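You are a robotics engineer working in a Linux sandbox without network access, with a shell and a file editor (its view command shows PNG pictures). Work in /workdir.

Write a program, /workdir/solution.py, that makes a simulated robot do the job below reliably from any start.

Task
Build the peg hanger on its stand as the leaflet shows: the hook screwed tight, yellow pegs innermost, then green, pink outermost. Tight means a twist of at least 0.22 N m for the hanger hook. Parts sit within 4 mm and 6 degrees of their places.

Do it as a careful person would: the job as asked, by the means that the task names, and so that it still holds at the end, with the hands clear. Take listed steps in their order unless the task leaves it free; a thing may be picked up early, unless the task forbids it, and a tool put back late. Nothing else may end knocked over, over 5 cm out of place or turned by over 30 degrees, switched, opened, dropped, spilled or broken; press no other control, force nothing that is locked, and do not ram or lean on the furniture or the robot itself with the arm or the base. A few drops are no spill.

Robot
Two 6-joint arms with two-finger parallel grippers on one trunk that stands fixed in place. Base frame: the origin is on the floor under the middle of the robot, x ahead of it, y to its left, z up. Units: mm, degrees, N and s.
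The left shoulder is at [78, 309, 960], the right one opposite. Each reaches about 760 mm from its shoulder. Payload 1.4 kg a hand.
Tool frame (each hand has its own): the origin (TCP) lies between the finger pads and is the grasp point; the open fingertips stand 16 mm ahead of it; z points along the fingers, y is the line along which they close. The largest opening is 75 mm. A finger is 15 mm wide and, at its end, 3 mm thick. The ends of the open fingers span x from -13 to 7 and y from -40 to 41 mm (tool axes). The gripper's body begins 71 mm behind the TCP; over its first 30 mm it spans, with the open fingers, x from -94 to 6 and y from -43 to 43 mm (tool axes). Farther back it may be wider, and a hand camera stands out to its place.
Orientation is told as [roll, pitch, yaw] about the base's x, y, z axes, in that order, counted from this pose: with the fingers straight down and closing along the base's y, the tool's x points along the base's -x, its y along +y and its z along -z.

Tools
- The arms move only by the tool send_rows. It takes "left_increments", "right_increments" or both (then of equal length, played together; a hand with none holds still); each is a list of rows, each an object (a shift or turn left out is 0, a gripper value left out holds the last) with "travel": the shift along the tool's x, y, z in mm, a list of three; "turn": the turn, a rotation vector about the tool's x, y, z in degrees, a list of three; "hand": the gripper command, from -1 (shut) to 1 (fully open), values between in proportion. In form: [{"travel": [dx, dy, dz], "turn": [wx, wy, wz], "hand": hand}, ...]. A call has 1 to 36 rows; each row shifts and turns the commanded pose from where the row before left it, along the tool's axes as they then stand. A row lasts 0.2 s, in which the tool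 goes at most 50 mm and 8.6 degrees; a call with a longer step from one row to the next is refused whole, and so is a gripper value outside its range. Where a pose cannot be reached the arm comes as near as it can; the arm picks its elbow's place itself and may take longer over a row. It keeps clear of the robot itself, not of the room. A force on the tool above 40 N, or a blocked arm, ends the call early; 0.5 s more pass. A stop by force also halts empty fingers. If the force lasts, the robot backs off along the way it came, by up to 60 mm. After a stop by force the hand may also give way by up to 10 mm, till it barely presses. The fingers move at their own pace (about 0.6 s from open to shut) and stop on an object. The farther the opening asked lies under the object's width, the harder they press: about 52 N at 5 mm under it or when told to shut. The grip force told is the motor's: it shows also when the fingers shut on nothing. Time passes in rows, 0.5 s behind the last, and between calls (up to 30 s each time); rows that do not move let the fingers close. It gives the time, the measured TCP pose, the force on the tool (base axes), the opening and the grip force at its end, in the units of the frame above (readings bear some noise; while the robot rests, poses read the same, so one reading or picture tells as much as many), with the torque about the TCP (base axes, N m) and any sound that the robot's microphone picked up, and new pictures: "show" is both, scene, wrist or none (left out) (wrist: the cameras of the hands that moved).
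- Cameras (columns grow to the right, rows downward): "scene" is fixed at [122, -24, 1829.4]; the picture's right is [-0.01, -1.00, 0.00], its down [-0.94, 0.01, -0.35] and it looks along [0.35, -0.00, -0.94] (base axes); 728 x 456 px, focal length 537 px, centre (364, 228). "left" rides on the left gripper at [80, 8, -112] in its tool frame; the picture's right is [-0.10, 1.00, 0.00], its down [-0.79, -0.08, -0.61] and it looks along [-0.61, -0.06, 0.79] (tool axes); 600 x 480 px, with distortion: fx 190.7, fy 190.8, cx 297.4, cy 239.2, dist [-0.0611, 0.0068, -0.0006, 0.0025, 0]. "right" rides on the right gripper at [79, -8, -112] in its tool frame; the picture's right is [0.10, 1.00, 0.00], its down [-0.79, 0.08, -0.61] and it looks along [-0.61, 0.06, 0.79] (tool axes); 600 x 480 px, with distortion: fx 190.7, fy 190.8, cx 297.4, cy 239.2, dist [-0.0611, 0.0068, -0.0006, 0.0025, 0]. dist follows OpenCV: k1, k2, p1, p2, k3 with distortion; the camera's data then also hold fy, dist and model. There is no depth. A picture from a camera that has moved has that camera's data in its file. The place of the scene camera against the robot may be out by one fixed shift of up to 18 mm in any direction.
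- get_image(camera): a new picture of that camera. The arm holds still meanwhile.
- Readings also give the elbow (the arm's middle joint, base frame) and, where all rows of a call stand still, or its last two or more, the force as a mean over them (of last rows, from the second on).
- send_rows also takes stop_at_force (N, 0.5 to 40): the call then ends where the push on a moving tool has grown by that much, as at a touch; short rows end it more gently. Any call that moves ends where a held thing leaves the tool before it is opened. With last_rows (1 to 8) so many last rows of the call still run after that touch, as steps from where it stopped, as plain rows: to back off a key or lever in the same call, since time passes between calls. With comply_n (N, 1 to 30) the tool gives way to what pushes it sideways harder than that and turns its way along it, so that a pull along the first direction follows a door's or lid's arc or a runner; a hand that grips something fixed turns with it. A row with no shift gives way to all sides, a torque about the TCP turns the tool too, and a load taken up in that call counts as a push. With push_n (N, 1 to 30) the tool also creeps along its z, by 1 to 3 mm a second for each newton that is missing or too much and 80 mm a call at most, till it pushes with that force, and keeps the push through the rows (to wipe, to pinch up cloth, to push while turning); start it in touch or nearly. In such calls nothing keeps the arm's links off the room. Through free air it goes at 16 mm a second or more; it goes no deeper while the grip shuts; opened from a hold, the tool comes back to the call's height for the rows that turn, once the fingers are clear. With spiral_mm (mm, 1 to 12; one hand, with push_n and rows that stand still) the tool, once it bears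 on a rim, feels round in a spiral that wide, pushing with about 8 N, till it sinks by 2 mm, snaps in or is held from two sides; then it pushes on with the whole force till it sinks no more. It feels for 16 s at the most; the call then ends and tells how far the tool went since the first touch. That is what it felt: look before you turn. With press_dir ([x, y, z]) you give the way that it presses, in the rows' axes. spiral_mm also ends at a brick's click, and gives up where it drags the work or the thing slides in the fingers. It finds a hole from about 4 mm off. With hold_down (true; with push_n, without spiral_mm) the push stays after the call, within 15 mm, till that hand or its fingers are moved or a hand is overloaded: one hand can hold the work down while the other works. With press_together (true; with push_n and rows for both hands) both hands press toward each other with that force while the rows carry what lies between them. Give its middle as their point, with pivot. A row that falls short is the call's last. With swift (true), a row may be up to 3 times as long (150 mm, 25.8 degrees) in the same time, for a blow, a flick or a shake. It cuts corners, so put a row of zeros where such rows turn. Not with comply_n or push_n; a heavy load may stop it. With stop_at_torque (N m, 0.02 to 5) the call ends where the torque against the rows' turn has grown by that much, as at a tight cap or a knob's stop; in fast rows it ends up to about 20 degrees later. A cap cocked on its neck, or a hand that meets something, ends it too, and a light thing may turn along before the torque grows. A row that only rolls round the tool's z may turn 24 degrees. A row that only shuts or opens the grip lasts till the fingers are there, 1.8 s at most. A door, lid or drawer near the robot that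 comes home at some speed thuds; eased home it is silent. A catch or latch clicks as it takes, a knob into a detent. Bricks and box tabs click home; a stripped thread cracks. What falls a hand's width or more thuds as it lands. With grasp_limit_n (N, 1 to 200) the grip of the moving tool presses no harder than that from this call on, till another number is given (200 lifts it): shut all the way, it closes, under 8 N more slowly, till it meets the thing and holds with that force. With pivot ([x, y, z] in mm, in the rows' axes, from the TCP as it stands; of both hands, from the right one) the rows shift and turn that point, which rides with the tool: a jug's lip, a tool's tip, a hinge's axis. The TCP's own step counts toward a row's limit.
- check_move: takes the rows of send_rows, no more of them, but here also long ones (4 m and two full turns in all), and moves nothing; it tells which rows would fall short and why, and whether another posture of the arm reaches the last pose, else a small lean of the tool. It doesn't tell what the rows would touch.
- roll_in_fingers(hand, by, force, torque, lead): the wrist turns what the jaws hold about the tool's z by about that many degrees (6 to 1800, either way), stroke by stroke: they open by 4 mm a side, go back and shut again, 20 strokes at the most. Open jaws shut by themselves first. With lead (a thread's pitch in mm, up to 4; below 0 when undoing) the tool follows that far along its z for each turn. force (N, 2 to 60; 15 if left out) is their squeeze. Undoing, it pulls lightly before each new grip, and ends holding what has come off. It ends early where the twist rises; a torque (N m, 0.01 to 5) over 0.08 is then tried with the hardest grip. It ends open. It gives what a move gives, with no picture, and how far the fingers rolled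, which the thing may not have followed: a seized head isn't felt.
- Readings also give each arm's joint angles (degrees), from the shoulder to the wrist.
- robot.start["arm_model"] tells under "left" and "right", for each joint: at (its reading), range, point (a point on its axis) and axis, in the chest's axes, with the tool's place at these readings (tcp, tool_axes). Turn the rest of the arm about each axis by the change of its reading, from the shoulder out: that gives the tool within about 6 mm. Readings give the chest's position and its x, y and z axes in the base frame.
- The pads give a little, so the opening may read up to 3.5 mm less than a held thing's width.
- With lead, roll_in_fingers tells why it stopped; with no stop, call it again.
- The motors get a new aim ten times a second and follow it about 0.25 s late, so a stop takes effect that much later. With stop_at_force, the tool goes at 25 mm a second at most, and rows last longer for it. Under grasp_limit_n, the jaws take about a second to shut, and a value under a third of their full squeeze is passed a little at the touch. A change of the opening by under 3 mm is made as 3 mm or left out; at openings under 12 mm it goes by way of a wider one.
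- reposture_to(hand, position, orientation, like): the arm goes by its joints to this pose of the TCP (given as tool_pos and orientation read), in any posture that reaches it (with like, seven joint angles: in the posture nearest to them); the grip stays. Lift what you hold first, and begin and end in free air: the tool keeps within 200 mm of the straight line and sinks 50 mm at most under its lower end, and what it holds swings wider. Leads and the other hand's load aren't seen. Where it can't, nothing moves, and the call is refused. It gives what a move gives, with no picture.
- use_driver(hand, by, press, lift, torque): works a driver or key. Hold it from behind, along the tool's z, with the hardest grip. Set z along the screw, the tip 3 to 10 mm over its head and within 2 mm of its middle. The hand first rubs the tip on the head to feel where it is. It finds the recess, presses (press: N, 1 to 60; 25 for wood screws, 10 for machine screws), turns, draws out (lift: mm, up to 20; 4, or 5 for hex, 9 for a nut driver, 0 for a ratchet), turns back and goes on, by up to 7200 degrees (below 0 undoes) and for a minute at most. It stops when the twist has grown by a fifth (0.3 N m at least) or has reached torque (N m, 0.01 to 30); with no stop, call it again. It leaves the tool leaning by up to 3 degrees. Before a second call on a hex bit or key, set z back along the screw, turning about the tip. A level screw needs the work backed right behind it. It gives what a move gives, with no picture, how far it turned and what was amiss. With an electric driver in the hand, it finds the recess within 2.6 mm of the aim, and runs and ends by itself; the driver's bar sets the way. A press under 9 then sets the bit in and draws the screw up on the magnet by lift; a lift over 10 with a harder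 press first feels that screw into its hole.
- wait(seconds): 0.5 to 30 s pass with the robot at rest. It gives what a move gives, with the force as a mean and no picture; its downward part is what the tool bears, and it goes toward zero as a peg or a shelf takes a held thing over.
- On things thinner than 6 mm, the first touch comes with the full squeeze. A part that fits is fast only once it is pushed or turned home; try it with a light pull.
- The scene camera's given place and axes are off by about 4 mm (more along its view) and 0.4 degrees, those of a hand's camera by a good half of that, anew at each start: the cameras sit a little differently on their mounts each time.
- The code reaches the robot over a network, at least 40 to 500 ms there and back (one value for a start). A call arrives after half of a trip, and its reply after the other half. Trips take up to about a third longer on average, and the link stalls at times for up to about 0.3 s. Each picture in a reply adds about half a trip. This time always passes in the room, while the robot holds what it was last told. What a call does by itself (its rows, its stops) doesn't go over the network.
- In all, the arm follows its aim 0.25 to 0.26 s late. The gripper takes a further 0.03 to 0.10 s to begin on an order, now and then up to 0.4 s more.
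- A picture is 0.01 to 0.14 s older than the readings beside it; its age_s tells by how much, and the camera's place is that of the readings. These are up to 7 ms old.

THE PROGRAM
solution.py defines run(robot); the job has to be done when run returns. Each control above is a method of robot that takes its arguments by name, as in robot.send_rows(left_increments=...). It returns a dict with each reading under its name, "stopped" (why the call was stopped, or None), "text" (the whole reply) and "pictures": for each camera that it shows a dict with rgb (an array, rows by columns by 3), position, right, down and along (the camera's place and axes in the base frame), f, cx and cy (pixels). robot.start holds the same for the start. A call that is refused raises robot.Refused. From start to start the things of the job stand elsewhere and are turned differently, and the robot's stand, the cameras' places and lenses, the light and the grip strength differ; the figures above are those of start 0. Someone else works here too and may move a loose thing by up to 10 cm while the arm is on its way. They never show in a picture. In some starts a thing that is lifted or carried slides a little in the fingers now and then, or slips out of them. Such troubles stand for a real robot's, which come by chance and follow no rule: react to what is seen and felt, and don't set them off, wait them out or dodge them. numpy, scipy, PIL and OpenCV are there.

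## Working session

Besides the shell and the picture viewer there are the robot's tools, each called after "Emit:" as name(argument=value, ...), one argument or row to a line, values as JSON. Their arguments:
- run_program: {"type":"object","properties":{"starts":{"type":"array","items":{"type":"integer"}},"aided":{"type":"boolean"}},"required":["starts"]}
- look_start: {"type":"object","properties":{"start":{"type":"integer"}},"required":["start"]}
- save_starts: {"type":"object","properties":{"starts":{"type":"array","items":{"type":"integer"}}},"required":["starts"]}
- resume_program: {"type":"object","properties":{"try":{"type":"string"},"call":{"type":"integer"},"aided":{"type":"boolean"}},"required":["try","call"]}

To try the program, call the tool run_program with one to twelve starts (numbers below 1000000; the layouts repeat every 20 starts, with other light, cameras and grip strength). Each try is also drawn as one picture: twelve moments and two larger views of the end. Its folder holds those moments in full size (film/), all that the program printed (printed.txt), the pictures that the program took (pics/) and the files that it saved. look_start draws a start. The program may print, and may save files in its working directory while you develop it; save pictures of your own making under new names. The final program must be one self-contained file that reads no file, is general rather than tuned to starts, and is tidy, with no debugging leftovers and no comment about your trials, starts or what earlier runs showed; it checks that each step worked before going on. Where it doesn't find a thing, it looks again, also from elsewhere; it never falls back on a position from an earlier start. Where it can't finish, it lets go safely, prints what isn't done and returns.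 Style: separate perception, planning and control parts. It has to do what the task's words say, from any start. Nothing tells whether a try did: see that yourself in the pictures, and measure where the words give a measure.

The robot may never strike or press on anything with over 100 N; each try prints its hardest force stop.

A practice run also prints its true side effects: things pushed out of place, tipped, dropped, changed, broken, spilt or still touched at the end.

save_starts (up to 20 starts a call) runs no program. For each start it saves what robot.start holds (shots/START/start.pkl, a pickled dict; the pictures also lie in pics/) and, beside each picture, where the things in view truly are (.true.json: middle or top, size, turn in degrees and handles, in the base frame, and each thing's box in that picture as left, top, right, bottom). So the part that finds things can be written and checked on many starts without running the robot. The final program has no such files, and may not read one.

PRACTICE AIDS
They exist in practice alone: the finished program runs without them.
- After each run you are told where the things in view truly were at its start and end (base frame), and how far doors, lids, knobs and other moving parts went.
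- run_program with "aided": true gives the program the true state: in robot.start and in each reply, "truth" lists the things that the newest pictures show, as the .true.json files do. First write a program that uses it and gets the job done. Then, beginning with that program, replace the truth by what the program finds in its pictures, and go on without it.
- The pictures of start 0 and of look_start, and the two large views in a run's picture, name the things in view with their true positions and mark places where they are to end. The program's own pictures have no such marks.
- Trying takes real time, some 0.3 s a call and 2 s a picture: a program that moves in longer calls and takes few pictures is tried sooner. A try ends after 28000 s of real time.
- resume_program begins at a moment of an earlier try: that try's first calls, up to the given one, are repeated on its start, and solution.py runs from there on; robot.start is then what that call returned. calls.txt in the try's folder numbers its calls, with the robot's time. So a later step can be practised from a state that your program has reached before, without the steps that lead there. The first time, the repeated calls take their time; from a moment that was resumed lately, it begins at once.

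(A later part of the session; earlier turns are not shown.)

```bash
cd /workdir && sed -n 1150,1640p solution.py
```

```text
        """
        place, jacobian = self.relation(view, thing)
        expected, matcher = self.belief.spread_of(jacobian), self.matcher(view, thing)
        if not view.shows(apply(place, thing.part.body.core)).any():
            return None
        fit = first = matcher.fit(place, 2 * expected + np.diag(spread(0.5, 0.5) ** 2))
        for reach, doubtful in ((0.3, 0.75), (1, 0.68), (1, 0.6), (4, GOOD_FIT)) if shift is not None else ():
            if fit and fit.quality < doubtful:
                rival = matcher.fit(place, 2 * expected + reach * self.mishap(thing, place, shift))
                fit = matcher.better(fit, rival, 0.02 + 0.03 * reach)
        if shift is SLIP and thing.part is ARM and first and first.quality < 0.68:
            fit = self.dangling(matcher, thing, fit)
        if shift is not None and fit and not (thing.holder or thing.seat):
            fit = matcher.unmistaken(fit)
        if fit is None or fit.quality < (0.8 if thing.holder else 0.9 if matcher.pale and fit.evidence > 150 else 1) * GOOD_FIT:
            missing = fit and fit.seen > 0.45 and (fit.quality < 0.35 or not thing.seat)
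            return False if missing and shift is not None else None
        return self.absorb(view, thing, fit, shift)

    def absorb(self, view, thing, fit, shift=KNOCK):
        """Takes in a fit; one far off what was expected means that the thing, or else the hand, has shifted."""
        place, jacobian = self.relation(view, thing)
        moved = between(place, fit.pose)
        surprise = moved + fit.pull
        if surprise @ np.linalg.solve(self.belief.spread_of(jacobian) + fit.covariance, surprise) > (18 if shift is None else 25):
            if shift is None or thing.home and fit.evidence < 60:
                return None
            if norm(moved[3:]) > (SWING if thing.holder else 90):
                self.put(thing, fit.pose, spread(3, 5), self.locate(thing), thing.holder)
                return self.absorb(view, thing, fit)
            if thing.holder:
                axes = turned(thing.holder.tool()[0])
                self.belief.covariance[thing.block, thing.block] += axes.T @ self.mishap(thing, place, shift) @ axes
            elif thing.loose:
                self.jostle(thing, spread(norm(moved[:3]) + 0.5, norm(moved[3:]) + 0.5))
                if thing.seat and thing.seat.base.seat:
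                    self.jostle(thing.seat.base, spread(0.3, 2))
            if view.camera in self.limbs and not (thing.holder or view.placed):
                self.belief.loosen(self.limbs[view.camera].play, 3 * Limb.PLAY)
        self.belief.update(jacobian, surprise, fit.covariance)
        view.placed |= not thing.holder
        return True

    def discover(self, view, things, rests, slack=FLAT, support=None):
        """Hunts a picture for things of one kind that have no known place, on the table or on top of another thing."""
        missing, area = [thing for thing in things if thing.place is None], TABLE_AREA
        if not missing:
            return
        if support:
            corners = apply(self.pose(support), support.part.body.corners)
            area = np.array([corners.min(0), corners.max(0)])[:, :2]
            rests = [shifted(rest, (corners[:, 2].max() - TABLE) * Z) for rest in rests]
        part, colour = missing[0].part, missing[0].colour
        claimed = [(other.part.body, self.pose(other), 8 if other.part is LEAFLET else 4) for other in self.known()
                   if other.colour == colour or other.part is LEAFLET]
        for fit in self.matcher(view, missing[0]).hunt(rests, 0.7 * slack, claimed, area, 6 + 3 * len(missing)):
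            place = laid(rests, fit.pose, view.pose[:3, 3])
            shown = fit.quality > GOOD_FIT + 0.05 and fit.seen > (0.25 if part is LEAFLET else 0.5)
            if missing and shown and self.vacant(part, place):
                thing = missing.pop(0)
                self.put(thing, place, RESTING * spread(30, 30) + slack)
                self.absorb(view, thing, fit)

    def square_up(self, view, stand):
        """Finds how the stand's tenon is turned, which only a close picture tells."""
        (place, jacobian), matcher = self.locate(stand), Matcher(view, TENON, stand.colour, [])
        view.pose, jacobian[5] = self.camera(view)[0], 0
        place = max((place @ at(yaw=yaw) for yaw in range(-45, 45, 2)), key=matcher.contrast)
        self.put(stand, place, (0, 0, 0, 0, 0, 4), (place, jacobian))

    def misfit(self, thing, seat):
        """How far the thing is from its place at the seat's mouth, and the Jacobian of that."""
        (place, of_thing), (base, of_base) = self.locate(thing), self.locate(seat.base)
        point, home = (apply(frame, seat.tip + seat.depth * Z) for frame in (place, base @ seat.poses[0]))
        return point - home, (carried(point - place[:3, 3]) @ of_thing - carried(home - base[:3, 3]) @ of_base)[:3]

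    def judge(self, thing):
        """Notes whether a thing sits in its seat, straight and all the way down."""
        miss = self.misfit(thing, thing.seat)[0]
        tilt = lean(inverse(self.pose(thing.seat.base)) @ self.pose(thing))
        thing.home = norm(miss[:2]) < thing.seat.doubt and miss[2] < 4.5 and tilt < 8
        if thing.home:
            self.tie(thing, thing.seat, 1.2)

    def tie(self, thing, seat, lift):
        """Takes in that a thing is in this seat, if perhaps so far up in it: each of the two then tells of the other."""
        miss, jacobian = self.misfit(thing, seat)
        self.belief.update(jacobian, -miss, np.diag([0.6, 0.6, lift]) ** 2)

    def align(self, thing, place, sigma):
        """Takes in that a thing is turned about as in this pose."""
        now, jacobian = self.locate(thing)
        self.belief.update(jacobian[5:], [yaw_of(place @ inverse(now))], sigma ** 2)

    def occupant(self, seat):
        return next((thing for thing in self.things if thing.seat is seat), None)

    def filled(self, seat):
        return any(thing.seat is seat and thing.home for thing in self.things)

    def stack(self, thing):
        """A thing and all that sits on it."""
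        return [thing] + [rider for other in self.things if other.seat and other.seat.base is thing for rider in self.stack(other)]

    def forget(self, thing):
        for rider in self.stack(thing):
            rider.place = rider.seat = rider.holder = None

    def expect(self, view, things, seat, in_sight=0.4):
        """Looks whether one of these things whose place is unknown is in this seat, if so much of it would show."""
        thing = next((thing for thing in things if thing.place is None), None)
        if thing is None or seat.base.place is None or self.occupant(seat):
            return
        for local in seat.poses[::3]:
            self.put(thing, self.pose(seat.base) @ local, (1.2, 1.2, 0.6, 1.5, 1.5, 3), self.locate(seat.base))
            if self.matcher(view, thing).features(self.pose(thing)).seen > in_sight and self.measure(view, thing):
                thing.seat = seat
                return self.judge(thing)
            self.forget(thing)

    def read_holes(self, view, seats, pegs):
        """Looks which of the pegs, listed by colour, is in each of these seats."""
        for seat in (seat for seat in seats if seat.base.place is not None):
            view.pose = self.camera(view)[0]
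            head = view.cells(apply(self.pose(seat.base) @ seat.poses[0], PEG.body.core * (1, 1, 0)))
            colour = max(PEG_COLOURS, key=lambda name: view.colours[name][head].mean())
            if view.colours[colour][head].mean() > 0.4:
                self.expect(view, pegs[colour], seat, 0)

    def jostle(self, thing, sigma, pivot=np.zeros(3)):
        """Notes that a thing may have shifted, with all that sits on it, about this point of it."""
        pivot = apply(self.pose(thing), pivot)
        slopes = sum(self.belief.rows(rider.block, carried(self.pose(rider)[:3, 3] - pivot).T) for rider in self.stack(thing))
        self.belief.covariance += slopes.T @ np.diag(np.square(sigma)) @ slopes

    def swing(self, thing, angle):
        """Notes that a thing was turned about its upright axis, with all that sits on it."""
        centre = self.pose(thing)[:3, 3]
        for rider in self.stack(thing):
            self.belief.mean[rider.block] += between(self.pose(rider), swung(self.pose(rider), centre, angle))
        self.jostle(thing, (0, 0, 0, 0, 0, 0.4 * angle))

    def vacant(self, part, place):
        core = apply(place, part.body.core)
        return all((other.part.body.distance(apply(inverse(self.pose(other)), core)) < 0).mean() < 0.2
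                   for other in self.known())


def nearest_rest(rests, place):
    return max(rests, key=lambda rest: rest[2, :3] @ place[2, :3])


def laid(rests, place, eye):
    """The nearest way of resting on the table, slid along the line of sight."""
    rest, ray = nearest_rest(rests, place), place[:3, 3] - eye
    spot = place[:3, 3] + ray * (TABLE + rest[2, 3] - place[2, 3]) / ray[2]
    return pose(rot(yaw_of(place @ inverse(rest)) * Z) @ rest[:3, :3], spot)


# ======================================================================================
# Planning
# ======================================================================================

FULL_OPENING = 75.0
JOINT_MARGIN = 3.5


@dataclass(eq=False)
class Grasp:
    """The tool's pose in a part's frame, the part's width there, and how good a hold that is.

    The plain grasps are a thinner set for searches over many places.
    """
    tool: np.ndarray
    width: float
    worth: float
    plain: bool = False

    @property
    def opening(self):
        return min(FULL_OPENING, self.width + (20 if self.width > 30 else 13))


def pinches(point, width, worth, bites, yaws, plain=True, tilts=range(-180, 180, 5)):
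    """Grasps that close on a point across the part's z; a bite is how far the tips reach past it."""
    return [Grasp(at(*point, yaw + half) @ pose(rot((180 - tilt) * Y)) @ at(1 + 0.15 * (bite - 4), 0, bite - 16),
                  width, worth + 0.06 * bite, plain and tilt % 10 in (0, 4) and bite == bites[0])
            for yaw, half, tilt, bite in itertools.product(yaws, (0, 180), tilts, bites)]


def dipped(grasp, depth):
    """The grasp moved along the part's z until the fingertips reach so far below its origin."""
    tips = apply(grasp.tool, np.array([(x, 0, z) for x, z, _ in FINGER_TIP[:2]]))
    return Grasp(shifted(grasp.tool, (-depth - tips[:, 2].min()) * Z), grasp.width, grasp.worth, grasp.plain)


def eye_grasps(tilts):
    """Grasps across the hook's eye and on its faces."""
    return pinches((0, 0, HOOK_EYE), 44, 1, (12,), [90], tilts=tilts) + pinches((0, 0, HOOK_EYE - 2), 7.5, 1, (16,), [0], tilts=tilts)


def part_grasps():
    hub = [grasp for yaw in (0, 90) for x in (-14, 0, 14)
           for grasp in pinches(rot(yaw * Z) @ (x, 0, 18), 52, 1 - abs(x) / 30, (10,), [yaw], x == 0)]
    hub += pinches((0, 0, STUD_TOP - 9), 9.4, -1, (8,), range(0, 180, 30))
    hub += pinches((0, 0, STUD_TOP - 4), 9.4, -1.5, (4, 7), range(0, 180, 10), tilts=range(54, 72, 2))
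    arm = [grasp for x in (-64, -57, -50, -43) for grasp in pinches((x, 0, -4), 19.7, 1, (7, 4, 11), [0], x == -57)]
    arm += pinches((RINGS[0], 0, -4), 29.8, 0.2, (7, 9), [0])
    arm += pinches((RINGS[0], 0, -4), 29.8, -0.1, (7, 9), (-20, -10, 10, 20), tilts=range(-40, 41, 5))
    hook = eye_grasps(range(-60, 61, 5)) + pinches((0, 0, HOOK_EYE), 44, 0, (3,), [90], tilts=range(-110, 111, 5))
    hook += [grasp for x in both(18) for grasp in pinches((x, 0, HOOK_EYE + 4), 7.5, -1, (6,), [0], tilts=(60, 64))]
    hook += [grasp for skew in (-30, -15, 15, 30) for grasp in
             pinches((0, 0, HOOK_EYE + 2), 45.3 - abs(skew) / 12, -1 - abs(skew) / 20, (4 + abs(skew) / 3,), [90 + skew], tilts=(60, 64))]
    peg = [dipped(grasp, depth) for yaw in range(0, 180, 15) for depth in (8, 7)
           for grasp in pinches((0, 0, 0), 22.2, depth / 4 - 1, (5,), [yaw], yaw % 30 == 0 and depth == 8, range(-110, 111, 5))]
    return {HUB: hub, ARM: arm, HOOK: hook, PEG: peg}


def round_spans(z, width):
    return [(z * Z, rot(yaw * Z) @ X, width) for yaw in range(0, 180, 15)]


GRASPS, TURNING_GRASPS = part_grasps(), eye_grasps([50])
# Where the fingers can close on a part however it lies: a point, the direction across and the width there.
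SPANS = {HUB: [(14 * Z, across, 52) for across in (X, Y)],
         ARM: [((x, 0, -4.6), Y, 19.7 if x < RINGS[0] else 29.8) for x in (-52, *RINGS)]
         + [((x, 0, -4.6), Z, ARM_THICK) for x in (-45, 0, 40)],
         HOOK: round_spans(2.4, 52) + [(HOOK_EYE * Z, X, 44), (HOOK_EYE * Z, Y, 7.5)],
         PEG: round_spans(-1, 22.2) + round_spans(-6, 22.2) + [(-74 * Z, X, 8), (-74 * Z, Y, 11)]}


def scoops(part, place):
    """Grasps from above for a part that lies anyhow, with the fingertips just clear of what it lies on."""
    floor = max(TABLE, apply(place, part.body.corners)[:, 2].min())
    for (point, across, width), side, tilt in itertools.product(SPANS[part], (-1, 1), range(-48, 49, 12)):
        y = side * place[:3, :3] @ across
        if abs(y[2]) < 0.3:
            z = rot(tilt * y) @ unit(y[2] * y - Z)
            tool = pose(np.c_[np.cross(y, z), y, z], apply(place, np.array(point))) @ at(1, 0, -9)
            lift = max(0, floor + 2.5 - TABLE - headroom(tool, width + 20))
            if lift < 7:
                yield Grasp(inverse(place) @ shifted(tool, lift * Z), width, -lift / 10 - 2 * abs(y[2]))


def corners_of(bodies):
    return np.vstack([apply(place, body.corners) for body, place in bodies])


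class Obstacles:
    """The table and everything on it, as a cloud of points."""

    def __init__(self, world, bodies=()):
        things = [thing for thing in world.known() if not thing.holder]
        clouds = [apply(world.pose(thing), thing.part.body.cloud) for thing in things]
        clouds += [apply(place, body.corners) for body, place in bodies]
        self.owners = np.repeat([id(thing) for thing in things] + [0] * len(bodies), [len(cloud) for cloud in clouds])
        self.cloud = np.vstack(clouds)
        self.tree = cKDTree(self.cloud)
        self.slabs = [(thing.part.body, inverse(world.pose(thing))) for thing in things if thing.part in (RACK, LEAFLET)]

    def clearance(self, bodies, horizon=25.0, but=None):
        corners = corners_of(bodies)
        least = min(horizon, corners[:, 2].min() - TABLE, *(body.distance(apply(back, corners)).min() for body, back in self.slabs))
        for body, place in bodies:
            near = np.array(self.tree.query_ball_point(apply(place, body.centre), body.radius + max(least, 0)), int)
            near = near[self.owners[near] != id(but)]
            if len(near):
                least = min(least, body.distance(apply(inverse(place), self.cloud[near])).min())
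        return least

    def elbow_room(self, tool, opening, depth, but, least):
        """A score for the space round the gripper there and on its ways in and out."""
        shifts = [0 * Z, 0.6 * way_in(tool)] + [share * way_out(depth, tool) for share in (0.5, 1)]
        bodies = [hand_at(shifted(tool, shift), opening) for shift in shifts]
        fingers = self.clearance([body for hand in bodies for body in hand[:2]], 5, but)
        if fingers < least:
            return -np.inf
        rest = self.clearance([body for hand in bodies for body in hand[2:]], 15, but)
        return -np.inf if rest < 5 else (fingers - 5) / 3 + (rest - 15) / 15


def hand_at(tool, opening):
    return [(body, tool @ place) for body, place in gripper(opening)]


@functools.cache
def fits(part, grasp):
    """Whether the fingers can shut on the part there, even if a little off, without meeting it elsewhere first."""
    cloud = apply(inverse(grasp.tool), part.body.cloud)
    cloud = np.vstack([cloud + (x, 0, -1.5) for x in both(2.5)])
    gaps = [body.distance(apply(inverse(place), cloud)).min() for body, place in gripper(grasp.width + 2)]
    return min(gaps[:2]) > 0 and min(gaps[2:]) > 3


def way_in(tools):
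    """The shift to where an empty hand waits before a grasp and after it: along the pads, upward and toward the wrist."""
    across = tools[..., :3, 1]
    return 40 * unit(Z - across * across[..., 2:] - tools[..., :3, 2])


def way_out(depths, tools):
    """The shift that lifts a part straight out of a seat so deep, or off the table."""
    depths = np.asarray(depths, float)[..., None]
    return np.where(depths > 0, (depths + 18) * Z, 1.2 * way_in(tools))


def ease(limb, tools, depths):
    """A score for working at these tool poses: lower where work has failed before, minus infinity where the arm cannot."""
    scores, tilt = np.full(tools.shape[:-2], -np.inf, np.float32), np.arccos(np.clip(-tools[..., 2, 2], -1, 1)) / RAD
    usable = (tilt < 85) | (np.abs(tools[..., 2, 1]) > 0.95)
    low, high = tools[usable], tools[usable]
    high[:, :3, 3] += way_out(np.broadcast_to(depths, usable.shape)[usable], low)
    joints = np.array([limb.rough_joints(low), limb.rough_joints(high)])
    room = limb.linkage.room(joints).min(0) - JOINT_MARGIN
    stretch = np.maximum(Linkage.STRAIGHT_ELBOW + 12 - joints[..., 2].min(0), 0)
    comfort = np.minimum(room, 20) / 25 - np.maximum(tilt[usable] - 35, 0) / 40 - stretch / 5
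    comfort -= 0.3 * sum(np.abs(joints[0] - snag).max(-1) < 8 for snag in limb.snags)
    scores[usable] = np.where(room > 0, comfort, -np.inf)
    return scores


def headroom(tools, opening=0.0):
    """How far the gripper stays above the table at these poses."""
    corners = [(x, y, z) for x, z, thick in FINGER_TIP[:2] for y in both(opening / 2 + thick)] + [(102, y, -102) for y in both(25)]
    return (tools[..., 2, :3] @ np.transpose(corners)).min(-1) + tools[..., 2, 3] - TABLE


def free_turn(limb, tool, centre):
    """How many degrees the arm can swing the tool clockwise round an upright axis."""
    room = limb.linkage.room(limb.rough_joints(np.array([swung(tool, centre, -angle) for angle in range(130)])))
    return int(np.cumprod(room > 2).sum())


def lookout(limb, point, heading, tilt):
    """A tool pose at this point and heading, tilted about as asked, that the arm can take."""
    tilts = sorted(range(0, 75, 5), key=lambda other: abs(other - tilt))
    tools = at(*point, heading) @ np.array([pose(rot((180 - other) * Y)) for other in tilts])
    return tools[np.minimum(limb.linkage.room(limb.rough_joints(tools)), 2 * JOINT_MARGIN).argmax()]


@dataclass
class Station:
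    """A pose that a part has or may get: on the table, or in a seat."""
    seat: Seat
    pose: np.ndarray
    thing: Thing = None

    @property
    def depth(self):
        return self.seat.depth if self.seat else 0


@dataclass
class Carry:
    """One pick and place: which hand takes which thing how, and where it brings it."""
    thing: Thing
    limb: Limb
    grasp: Grasp
    goal: Station
    score: float


class Planner:
    LEG_COST, FAIR = 4.5, -3.3

    def __init__(self, world):
        self.world = world

    def stations(self, seat):
        return [Station(seat, self.world.pose(seat.base) @ local) for local in seat.poses]

    @staticmethod
    def table_stations(part, obstacles, rests, step, turn, most=None):
        """Ways to lay the part on free places of the table."""
        grid = np.stack(np.meshgrid(*map(np.arange, *TABLE_AREA, (40, step)), [TABLE]), -1).reshape(-1, 3)
        stations = []
        for base in (base for rest in rests for base in part.stances(rest, turn)):
            points = apply(base, part.body.core[:25]) + grid[:, None]
            gaps = obstacles.tree.query(points, distance_upper_bound=50)[0].min(1)
            inside = ((points[..., :2] > TABLE_AREA[0] + 20) & (points[..., :2] < TABLE_AREA[1] - 150)).all((1, 2))
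            stations += [Station(None, shifted(base, spot)) for spot in grid[(gaps > 40) & inside]]
        return [stations[index] for index in RANDOM.permutation(len(stations))[:most]]

    def resting_place(self, limb, thing):
        """A tool pose at which a held thing touches the table, far from all else and about as it will lie,
        and how far the tool has to sink from there until it does lie."""
        obstacles, grip, options = Obstacles(self.world), self.world.grip(thing), []
        corners = corners_of(gripper(limb.opening) + [(thing.part.body, grip)])
        for x, y, tilt in itertools.product(range(400, 640, 40), range(-480, 481, 40), range(-30, 51, 10)):
            tool = at(x, y, 0, np.arctan2(y - limb.linkage.base[1], x - limb.linkage.base[0]) / RAD) @ pose(rot((180 - tilt) * Y))
            tool[2, 3] = TABLE + 3 - apply(tool, corners)[:, 2].min()
            points = apply(tool, corners[::9])
            gap = min(90, obstacles.tree.query(points)[0].min(), 40 + TABLE_AREA[1, 1] - np.abs(points[:, 1]).max())
            rest = nearest_rest(thing.part.rests, tool @ grip)
            sinking = min((tool @ PADS - rest @ inverse(grip) @ PADS)[2, 3] - TABLE, headroom(tool, FULL_OPENING) - 4)
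            options.append((ease(limb, tool[None], 0)[0] + gap / 20 + 4 * rest[2, :3] @ (tool @ grip)[2, :3], tool, sinking))
        return max(options, key=lambda option: option[0])[1:]

    def opening(self, thing, grasp):
        """How far to open the fingers round a thing: wide where it stands free, since a touch may tip it over."""
        tool, obstacles = self.world.pinched(thing) @ grasp.tool, Obstacles(self.world)
        needed, ample = (obstacles.elbow_room(tool, grasp.opening + more, 0, thing, 0) for more in (0, 26))
        return grasp.opening if thing.seat or ample <= needed - 0.1 else min(FULL_OPENING, grasp.opening + 16)

    def plan(self, things, seat, stopovers=(), grip=None):
        """The first carry on the best way to bring one of the things to the seat, or None.

        It tries a single carry, then ways by the stopovers or the table, then ways that turn the thing over.
        """
        part, obstacles, goals = things[0].part, Obstacles(self.world), self.stations(seat)
        plain = [grasp for grasp in GRASPS[part] if grasp.plain]
        best = self.search(obstacles, things, goals, [], [] if grip else GRASPS[part], grip)
        if best is None or best.score < self.FAIR:
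            stops = [station for other in stopovers for station in self.stations(other)]
            stops = stops or self.table_stations(part, obstacles, part.rests[:1], 40, 15)
            other = self.search(obstacles, things, goals, stops, plain, grip)
            best = max(filter(None, (best, other)), key=lambda carry: carry.score, default=None)
        if best is None:
            stops = [station for other in stopovers for station in self.stations(other)]
            stops += self.table_stations(part, obstacles, part.rests, 80, 30, 1500)
            lying = part.rests + [self.world.pinched(thing) for thing in things if not (thing.seat or thing.holder)]
            best = self.search(obstacles, things, goals, stops, plain + [grasp for place in lying for grasp in scoops(part, place)], grip)
        return best

    def handle(self, things):
        """The best way to take hold of one of these seated things, only to leave it where it is; or None."""
        stays = [Station(thing.seat, self.world.pose(thing), thing) for thing in things]
        return self.search(Obstacles(self.world), things, stays, [], GRASPS[things[0].part], None)

    def search(self, obstacles, things, goals, stops, grasps, grip):
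        """Finds the best chain of carries; the room for the gripper is checked only along chains that look best."""
        starts = [Station(thing.seat, self.world.pinched(thing), thing) for thing in things]
        stations, grasps, part = starts + goals + stops, grasps + [grip] * bool(grip), things[0].part
        tools = np.array([station.pose for station in stations])[:, None] @ np.array([grasp.tool for grasp in grasps])
        depths = np.array([station.depth for station in stations])[:, None]
        holds = list(itertools.product(self.world.limbs.values(), grasps))
        scores = np.hstack([ease(limb, tools, depths) for limb in self.world.limbs.values()])
        gaps = np.array([-3 if grasp is grip else 1.2 for grasp in grasps])
        scores[np.tile(headroom(tools) < gaps, 2)] = -np.inf
        for index, goal in enumerate(goals, len(starts)):
            if goal.seat.screw:
                screwed = swung(tools[index], goal.pose[:3, 3], -goal.seat.screw)
                scores[index] += np.hstack([ease(limb, screwed, goal.depth) for limb in self.world.limbs.values()])
                scores[index, [grasp.worth < 0 for _, grasp in holds]] = -np.inf
        if grip:
            held = np.array([grasp is grip and limb is things[0].holder for limb, grasp in holds])
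            scores[0], scores[:, [grasp is grip for _, grasp in holds] & ~held] = np.where(held, 0, -np.inf), -np.inf
        usable = np.flatnonzero(np.isfinite(scores).sum(0) > 1)
        scores, holds = scores[:, usable], [holds[index] for index in usable]
        worths = np.array([grasp.worth - self.LEG_COST for _, grasp in holds], np.float32)
        best, checked = None, {(0, hold) for hold in range(len(holds)) if grip}
        for trial in range(900 if holds else 0):
            hope, chain = best_chain(scores, worths, len(starts), len(goals), 4 if stops else 1)
            if hope <= (best.score + 0.003 * trial if best else -np.inf):
                break
            for index, hold in set(chain) - checked:
                station, grasp = stations[index], holds[hold][1]
                tool = station.pose @ grasp.tool
                if grasp is not grip and not fits(part, grasp):
                    scores[:, hold] = -np.inf
                    break
                room = obstacles.elbow_room(tool, grasp.opening, station.depth, station.thing,
                                            -3 if grasp is grip and not station.seat else 1.2)
                scores[index, hold] += room
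                if index >= len(starts) + len(goals) and room < -0.5:
                    scores[index] -= 0.1
                checked.add((index, hold))
            score = sum(scores[index, hold] + worths[hold] / 2 for index, hold in chain)
            if score > (best.score if best else -np.inf):
                best = Carry(stations[chain[0][0]].thing, *holds[chain[0][1]], stations[chain[1][0]], score)
        return best

    def route(self, limb, target, opening=None):
        """Joint waypoints from where the arm is to the target that keep clear of everything."""
        held = self.world.held_by(limb)
        other = next(other for other in self.world.limbs.values() if other is not limb)
        obstacles, start = Obstacles(self.world, other.bodies()), limb.joints

        def clearance(joints):
            bodies = limb.bodies(joints, opening)
            load = [(held.part.body, limb.chain(joints)[0] @ self.world.grip(held))] if held else []
            return min(obstacles.clearance(bodies + load), TRUNK.distance(corners_of(bodies[:4] + load)).min())

        ends = [(limb.chain(joints)[0][:3, 3], clearance(joints)) for joints in (start, target)]

        def shortfall(waypoints, enough):
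            worst = 0
            for joints in RANDOM.permutation(spaced(limb.linkage, [start] + waypoints, 10, 5)):
                position = limb.linkage.forward(joints + limb.bend(joints))[:3, 3]
                wanted = min([22] + [gap - 3 + 0.25 * norm(position - end) for end, gap in ends])
                worst = max(worst, wanted - clearance(joints))
```

```bash
cd /workdir && sed -n 1640,2100p solution.py
```

```text
                worst = max(worst, wanted - clearance(joints))
                if worst >= enough:
                    break
            return worst

        best, least = None, np.inf
        for waypoints in self.detours(limb, start, target):
            short = shortfall(waypoints, least)
            if short < least:
                best, least = waypoints, short
            if least <= 0:
                break
        return best if least < 12 else None

    @staticmethod
    def detours(limb, start, target):
        """Ways from start to target: straight, then ever higher and nearer to the arm's base, then with sidesteps."""
        linkage = limb.linkage

        def over(joints, rise, back, aside=0):
            tool = shifted(linkage.forward(joints), aside)
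            inward = unit((linkage.base - tool[:3, 3]) * (1, 1, 0))
            for more in (0, 30, 60, 100):
                tip = rot(0.2 * more * np.cross(Z, inward))
                via = linkage.backward(pose(tip @ tool[:3, :3], tool[:3, 3] + rise * Z + (back + more / 3) * inward))
                if linkage.room(via) > 2:
                    break
            return linkage.within(via, 2)

        yield [target]
        for rise, back in ((30, 0), (70, 0), (30, 80), (110, 0), (70, 80), (160, 40), (20, 160), (110, 160)):
            first, last = over(start, rise, back), over(target, rise, back)
            yield from ([first, target], [last, target], [first, last, target])
            if back:
                yield [over(start, rise, 0), first, last, over(target, rise, 0), target]
        for _ in range(80):
            (leave, arrive), rise, back = RANDOM.normal(size=(2, 3)) * (35, 35, 0), RANDOM.uniform(30, 160), RANDOM.uniform(0, 100)
            yield [over(start, 0, 0, leave), over(start, rise, back, leave), over(target, rise, back, arrive),
                   over(target, 15, 0, arrive), target]


def spaced(linkage, waypoints, step, turn):
    """Joint angles along the waypoints, so close that the tool moves about a step or a turn between them."""
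    path = []
    for start, end in zip(waypoints, waypoints[1:]):
        twists = np.array([linkage.jacobian(start + share * (end - start)) @ (end - start) for share in (0, 0.5, 1)])
        count = int(max(norm(twists[:, :3]).max() / step, norm(twists[:, 3:]).max() / turn)) + 1
        path += list(np.linspace(start, end, count + 1)[1:])
    return path


def best_chain(scores, worths, starts, goals, legs):
    """The best score, and its pairs of station and hold, on the way from a start to a goal in so many legs at most.

    The rows of scores are the starts, then the goals, then stops on the way; its columns are the holds.
    """
    value, arrivals, departures = np.full(len(scores), -np.inf, np.float32), [], []
    for _ in range(legs):
        value[:starts], value[starts:starts + goals] = -np.inf, 0
        arriving = scores + value[:, None]
        leaving = scores + (arriving.max(0) + worths)
        value = leaving.max(1)
        arrivals.insert(0, arriving)
        departures.insert(0, leaving)
    station, chain = value[:starts].argmax(), []
    for arriving, leaving in zip(arrivals, departures):
        hold = leaving[station].argmax()
        chain.append((station, hold))
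        station = arriving[:, hold].argmax()
        chain.append((station, hold))
        if station < starts + goals:
            break
    return value[:starts].max(), chain


# ======================================================================================
# Control
# ======================================================================================

class Setback(Exception):
    """A step did not work; the job looks again and tries anew."""


class Resistance(Setback):
    """A turn has met with the torque at which it was to stop."""


class Ruin(Setback):
    """Something has gone wrong that the job cannot mend."""


class Hand:
    """Drives one soft arm.  Its joints stick, so fine moves carry a small tremor that dies away."""
    STIFFNESS = np.array([80, 80, 80, 10, 10, 10]) * RAD
    FRICTION = np.array([0.25, 0.2, 0.25, 0.42, 0.55, 0.38])
    FRICTION_PER_LOAD = np.array([0, 0.09, 0.06, 0.25, 0.2, 0])
    TREMOR_SIGNS = np.array([1, 1, -1, -1, -1, 1])

    def __init__(self, robot, world, side):
        self.robot, self.world, self.side = robot, world, side
        self.limb = world.limbs[side]
        self.linkage = self.limb.linkage
        self.aim, self.target = told_pose(robot.start, side), self.limb.joints
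        self.reply, self.refuge, self.misses, self.adrift = robot.start, None, np.zeros((0, 6)), True

    def take(self, reply):
        """Notes the readings.  A stop is a setback, unless the arm was only held up when it had arrived."""
        self.reply = reply
        for side, limb in self.world.limbs.items():
            limb.note(limb.linkage.backward(told_pose(reply, side)))
            limb.opening = reply[side + "_gripper_width"]
        if reply["stopped"]:
            self.aim, self.adrift = told_pose(reply, self.side), True
            if "blocked" not in reply["stopped"] or np.abs(self.limb.joints - self.target).max() > 1.5:
                self.target = self.limb.joints
                raise (Resistance if "torque grew" in reply["stopped"] else Setback)(reply["stopped"])
        if "out of reach" in reply["text"]:
            self.anchor()
            raise Setback("the arm fell short")

    def anchor(self):
        """Makes the robot's commanded pose known: the rows only add to it, and a stop sets it adrift.

        Close to its own body the robot may refuse this; it is then done before the next sweep.
        """
        self.aim, self.target, self.adrift = told_pose(self.reply, self.side), self.limb.joints, False
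        try:
            self.take(self.robot.reposture_to(hand=self.side, position=self.reply[self.side + "_tool_pos"],
                                              orientation=self.reply[self.side + "_orientation"],
                                              like=self.reply[self.side + "_joint angles"]))
        except self.robot.Refused:
            self.adrift = True

    def send(self, path, opening=None, **options):
        """Commands these joint angles, one after the other."""
        rows = []
        for joints in path:
            limits = self.linkage.limits
            goal = self.linkage.forward(np.clip(joints, limits[:, 0] + (1, 1, -3, 1, 1, 1), limits[:, 1] - 1))
            goal = shifted(goal, self.trim(goal[:3, 3]))
            start, twist = self.aim, between(self.aim, goal)
            count = int(max(norm(twist[:3]) / 48, norm(twist[3:]) / 8.3)) + 1
            for share in np.arange(1, count + 1) / count:
                ahead = nudge(start, share * twist)
                step = between(np.eye(4), inverse(self.aim) @ ahead)
                rows.append({"travel": step[:3].tolist(), "turn": step[3:].tolist()})
                self.aim = ahead
        if opening is not None:
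            rows[0]["hand"] = 2 * opening / FULL_OPENING - 1
        for first in range(0, len(rows), 36):
            self.take(self.robot.send_rows(**{self.side + "_increments": rows[first:first + 36]}, **options))
            if self.reply["stopped"]:
                break

    def trembling(self, path, calming=10, strength=1.6):
        """The path with a tremor on it, which fades while the arm stays at its end."""
        sizes = np.r_[np.full(len(path), strength), np.linspace(strength, 0.55, calming), 0]
        path = list(path) + [path[-1]] * (calming + 1)
        tremor = self.TREMOR_SIGNS * (self.FRICTION + self.FRICTION_PER_LOAD * np.abs(self.limb.gravity(self.target)))
        return [joints + tremor * size * (-1) ** row for row, (joints, size) in enumerate(zip(path, sizes))]

    def tool(self):
        return self.limb.tool()[0]

    def sweep(self, waypoints, opening=None):
        """A quick move through free air that ends slowly."""
        if self.adrift:
            self.anchor()
        path = spaced(self.linkage, [self.target] + waypoints, 30, 7)
        quick, slow = path[:-1], spaced(self.linkage, ([self.target] + path)[-2:], 6, 2)
        self.target = waypoints[-1]
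        self.send(quick + self.trembling(slow, 7), opening)
        miss = self.correct()
        if norm(miss[:3]) > 15 or norm(miss[3:]) > 3:
            self.misses, self.adrift = self.misses[1:], True
            raise Setback("the arm did not get there")

    def correct(self):
        """At rest in free air: gives the twist that is missing to the target, and allows for it from now on."""
        tool = self.linkage.forward(self.limb.joints)
        miss, trim = between(tool, self.linkage.forward(self.target)), self.trim(tool[:3, 3])
        self.misses = np.vstack([np.r_[tool[:3, 3], np.clip(miss[:3] + trim, -8, 8)], self.misses])
        return miss

    def trim(self, position):
        """The shift of the command that makes up for the misses noted lately near this position."""
        weights = 0.75 ** np.arange(len(self.misses)) * np.exp(-0.5 * (norm(self.misses[:, :3] - position) / 70) ** 2)
        return weights @ self.misses[:, 3:] / (weights.sum() + 0.9)

    def line(self, goal, step, wobble):
        start = self.limb.chain(self.target)[0]
        twist = between(start, goal)
        count = int(1.3 * max(norm(twist[:3]), 2 * norm(twist[3:])) / step) + 1
        tools = [shifted(nudge(start, twist * np.sin(row / count * np.pi / 2)), wobble * np.sqrt(row / count) * rot(50 * row * Z) @ X)
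                 for row in range(1, count)]
        return [self.limb.joints_for(tool) for tool in tools + [goal]]

    def glide(self, goal, step=4.0, force=0.0, calming=10, wobble=0.0, **options):
        """A straight move that ends slowly; it may spiral round its line and may end pressing down with a force."""
        path = self.line(goal, step, wobble)
        if self.linkage.room(path[-1]) < min(-1, self.linkage.room(self.target) - 1):
            raise Setback("the arm does not reach that far")
        self.target = path[-1]
        self.send(self.trembling(path + [self.pressing(self.target, force)] * bool(force), calming), **options)

    def turn(self, centre, angle, force, stop_at_torque=None):
        """Swings the tool round an upright axis while it presses down; with no torque to stop at, it trembles."""
        start, count = self.limb.chain(self.target)[0], int(abs(angle) / 3) + 1
        path = [self.limb.joints_for(swung(start, centre, angle * (row + 1) / count)) for row in range(count)]
        self.target, path = path[-1], [self.pressing(joints, force) for joints in path]
        if stop_at_torque:
            self.send(path, stop_at_torque=stop_at_torque)
        else:
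            self.send(self.trembling(path, 7))

    def pressing(self, joints, force):
        """The command, a little past these angles, at which the tool bears down with this force."""
        return joints - self.linkage.jacobian(joints)[2] * force / RAD / 1000 / self.STIFFNESS

    def settle(self, goal, across, upright, point=None, tries=3):
        """Brings the tool, or a point that it carries, to rest at the goal in free air."""
        point = goal[:3, 3] if point is None else point
        for _ in range(tries):
            self.glide(goal, 8)
            miss = carried(point - goal[:3, 3]) @ self.correct()
            if norm(miss[:2]) < across and abs(miss[2]) < upright:
                return

    def withdraw(self):
        """Goes straight back to where the hand was last in free air."""
        self.glide(self.limb.chain(self.linkage.within(self.refuge, 1))[0], 7, calming=3)
        self.refuge = None

    def relax(self):
        """Takes all load off the arm where it stands."""
        self.target = self.limb.joints
        self.send(self.trembling([self.target], 4, 0.9))

    def fingers(self, opening, **options):
        self.send([self.target] * 5, opening, **options)

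    def grasp(self, width):
        """Shuts the fingers and tells whether they hold something so wide."""
        self.fingers(0)
        return -4 < self.limb.opening - width < 2.5

    def view(self):
        return self.world.view(self.side, self.robot.get_image(camera=self.side)["pictures"][self.side])


# ======================================================================================
# The job
# ======================================================================================

PARKED = np.array([-55.0, 5, 95, 80, 90, 0])
QUARTERS, ALL_ROUND = range(0, 360, 90), range(0, 360, 15)
# Where a hand goes to look, told for the left one: x, y, z, heading and tilt.
FIRST_LOOKOUTS = ((370, 250, 960, 0, 35), (450, 330, 930, -50, 30), (400, 110, 910, -15, 40))
MORE_LOOKOUTS = ((560, 300, 930, -10, 40), (520, 170, 1000, -20, 15), (430, 30, 1000, -45, 10), (430, 420, 930, 25, 30))
# The same, from the foot of the stand.
HANGER_LOOKOUTS = ((-110, 40, 200, -10, 35), (-10, 130, 200, -65, 35))
# The torque read includes the joints' friction, so the hook is pulled well past the 0.22 N m that make it tight.
SNUG, TIGHT, AMPLY_TIGHT = 0.2, 0.35, 0.48
# How far the hub can turn either way on its tenon, and how far an arm may point amiss: at its outer peg, a degree is 2.6 mm.
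HUB_PLAY, ASKEW = 1.9, 1.0
# A peg so far from the middle of a ring cannot be in it.
BESIDE_RING = 13.0


def peg_seat(base, x, y, z):
    return Seat(base, [at(x, y, z + PEG_HEAD, yaw) for yaw in ALL_ROUND], PEG_LENGTH - PEG_HEAD, -PEG_LENGTH * Z, doubt=8)


@contextlib.contextmanager
def noting_snags(carry, place):
    """Notes the arm's posture with the thing at this place, and drops the note if the work there goes well."""
    carry.limb.snags.append(carry.limb.rough_joints(place @ carry.grasp.tool))
    yield
    carry.limb.snags.pop()


@dataclass
class Step:
    """One step of the job: how to tell that it is done, how to work on it, and how many goes it may take."""
    name: str
    done: callable
    work: callable
    goes: int


class Job:
    def __init__(self, robot):
        self.robot, self.world = robot, World(robot.start)
        self.planner = Planner(self.world)
        self.hands = {side: Hand(robot, self.world, side) for side in self.world.limbs}
        new = self.world.new
        self.leaflet, self.rack, self.stand = new(LEAFLET, "white"), new(RACK, "wood"), new(STAND, "wood", loose=False)
        self.hub, self.hook, self.rails = new(HUB, "white"), new(HOOK, "white"), new(RAILS, "wood")
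        self.arms = [new(ARM, "blue") for _ in range(4)]
        self.pegs = {colour: [new(PEG, colour) for _ in range(4)] for colour in PEG_COLOURS}
        self.holes = [peg_seat(self.rack, x, y, RACK_TOP) for x, y in RACK_HOLES]
        self.tenon = Seat(self.stand, [at(z=POST_TOP, yaw=yaw) for yaw in QUARTERS], TENON_TOP - POST_TOP, np.zeros(3))
        self.sockets = [Seat(self.hub, [at(yaw=yaw) @ at(SOCKET - TONGUE, 0, HUB_TOP + ARM_THICK)],
                             -TONGUE_END - ARM_THICK, np.array([TONGUE, 0, TONGUE_END])) for yaw in QUARTERS]
        self.stud = Seat(self.hub, [at(z=STUD_TOP - 1.5, yaw=yaw) for yaw in ALL_ROUND], 1.5, np.zeros(3), screw=70)
        self.rings = {colour: [peg_seat(arm, x, 0, 0) for arm in self.arms] for colour, x in zip(PEG_COLOURS, RINGS)}
        self.outer_rings = self.rings[PEG_COLOURS[-1]]
        self.surveyed = self.inspected = self.tight = False
        self.screwed, self.dragged, self.square = 0.0, [], None
        self.latest, self.fumbles, self.absences = None, 0, 0

    # ---- The leaflet's steps

    def steps(self):
        def mounting(name, things, seats, spare=()):
            locked = not spare and self.screwed > 150
            return Step(name, lambda: locked or all(map(self.world.filled, seats)), lambda: self.mount(things, seats, spare),
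                        10 + 5 * len(seats))

        yield Step("find the parts", lambda: self.surveyed, self.survey, 4)
        yield mounting("put the hub on the stand", [self.hub], [self.tenon])
        yield mounting("put the arms into the hub", self.arms, self.sockets)
        yield Step("check the arms", lambda: self.inspected or self.hook.holder or self.screwed, self.inspect, 8)
        yield mounting("put the hook on the hub", [self.hook], [self.stud])
        yield Step("screw the hook tight", lambda: self.tight, self.tighten, 10)
        for colour, pegs in self.pegs.items():
            yield mounting(f"hang the {colour} pegs", pegs, self.rings[colour], self.holes)
        yield Step("check the hanger", lambda: self.inspected, self.inspect, 14)
        yield Step("set the hanger square", lambda: self.tight and not self.crooked(), self.true_up, 6)

    def open_steps(self):
        return [step for step in self.steps() if not step.done()]

    def build(self):
        """Works on the first open step, and after a setback gets clear and goes on, until all is done or one will not go."""
        goes, trouble = collections.Counter(), None
        for step in iter(lambda: next(iter(self.open_steps()), None), None):
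            goes[step.name] += 1
            if goes[step.name] > step.goes or isinstance(trouble, Ruin):
                print(f"Cannot {step.name}: {trouble or 'it does not come right'}.")
                break
            trouble = self.attempt(step.work)
        for _ in range(4):
            if not self.attempt(self.finish):
                break
        for step in self.open_steps():
            print("Not done:", step.name)

    def attempt(self, work):
        """Does some work and gives the setback that it met, if any; a refused call or a failed sum counts as one."""
        try:
            self.recover()
            work()
        except Exception as setback:
            return setback

    def finish(self):
        for thing in self.things_held():
            self.lay_aside(self.hands[thing.holder.side], thing)
        for hand in self.hands.values():
            self.park(hand)

    def next_seat(self, seats, things):
        """The seat to fill next: opposite a filled one, to keep the hanger level, or else the farthest."""
        world = self.world
        supply = np.mean([world.pose(thing)[:3, 3] for thing in things if thing.place is not None], axis=0)

        def urgency(seat):
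            spot = apply(world.pose(seat.base), seat.poses[0][:3, 3])
            opposite = seats[(seats.index(seat) + 2) % len(seats)]
            return world.occupant(seat) is not None, world.filled(opposite), spot[0] + 0.3 * norm(spot - supply)

        return max((seat for seat in seats if not world.filled(seat)), key=urgency)

    def mount(self, things, seats, spare):
        """Carries one of the things to the next seat or, where no single grasp will do, a stage nearer to it."""
        world = self.world
        carry, held = None, next((thing for thing in self.things_held()), None)
        if not held:
            self.find(things)
            if all(map(world.filled, seats)):
                return
        seat = self.next_seat(seats, things)
        if not held and world.occupant(seat) and not self.inspected:
            return self.inspect()
        if not held:
            free = [world.occupant(seat)] if world.occupant(seat) else [thing for thing in things if thing.seat not in seats]
            carry = self.plan(free, seat, spare)
            with noting_snags(carry, world.pinched(carry.thing)):
                self.pick(carry)
            held = carry.thing
        if not carry or not self.still_possible(carry):
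            carry = self.plan([held], seat, spare, Grasp(inverse(world.grip(held)), held.holder.opening + 1, 1.3))
        with noting_snags(carry, carry.goal.pose):
            self.place(carry)

    def things_held(self):
        return [thing for thing in self.world.things if thing.holder]

    def plan(self, things, seat, stopovers, grip=None):
        carry = self.planner.plan(things, seat, [other for other in stopovers if not self.world.occupant(other)], grip)
        if carry is None:
            if not grip:
                self.seek_anew(things)
            raise Setback(f"no way to bring the {things[0]} to its place")
        return carry

    def still_possible(self, carry):
        """Whether the thing sits in the fingers about as planned."""
        grip = self.world.grip(carry.thing)
        slip = between(carry.grasp.tool, inverse(grip))
        return norm(slip[:3]) < 4 and norm(slip[3:]) < 5 and np.isfinite(
            ease(carry.limb, (carry.goal.pose @ inverse(grip))[None], carry.goal.depth)[0])

    def recover(self):
        """Gets both hands into free air; a thing that has given trouble time and again is laid aside."""
        for hand in self.hands.values():
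            held = self.world.held_by(hand.limb)
            if held and hand.limb.opening < 3:
                self.world.forget(held)
            elif held and held.part is PEG and hand.refuge is not None:
                self.leave_threaded(held)
            held = self.world.held_by(hand.limb)
            if hand.refuge is not None:
                if not held:
                    hand.fingers(min(FULL_OPENING, max(hand.limb.opening + 10, 30)))
                hand.withdraw()
            self.fumbles += bool(held)
            if held and self.fumbles > 2:
                self.lay_aside(hand, held)

    def leave_threaded(self, peg):
        """Gives a held peg up to a ring or hole that it is deep in: drawn back, its handles would catch under the rim."""
        world = self.world
        for seat in self.holes + sum(self.rings.values(), []):
            if seat.base.place is not None and not world.occupant(seat):
                miss, place = world.misfit(peg, seat)[0], world.pose(peg)
                if norm(miss[:2]) < BESIDE_RING and -10 < miss[2] < 22:
                    world.put(peg, at(*place[:3, 3] - miss, yaw_of(place)), spread(1.5, 3), world.locate(seat.base))
                    peg.seat, self.inspected = seat, False
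                    return

    # ---- The hook

    def tighten(self):
        """Screws the hook down by quarter turns, with a new grip for each."""
        world, hand = self.world, self.hands["left"]
        for stroke in range(32):
            hook = world.pose(self.hook)
            upright = at(*hook[:3, 3], yaw_of(hook))
            grasp = max(TURNING_GRASPS, key=lambda grasp: free_turn(hand.limb, upright @ grasp.tool, hook[:3, 3]))
            tool = upright @ grasp.tool
            refuge = shifted(tool, 1.4 * way_in(tool))
            if not stroke:
                self.go(hand, refuge, FULL_OPENING)
                self.look_at_hanger(hand, self.hook)
            hand.refuge = hand.limb.joints_for(refuge)
            hand.glide(tool, 12 if stroke else 8, calming=7)
            hand.correct()
            for attempt in range(3):
                seen = self.look_at_hanger(hand, self.hook)[self.hook]
```

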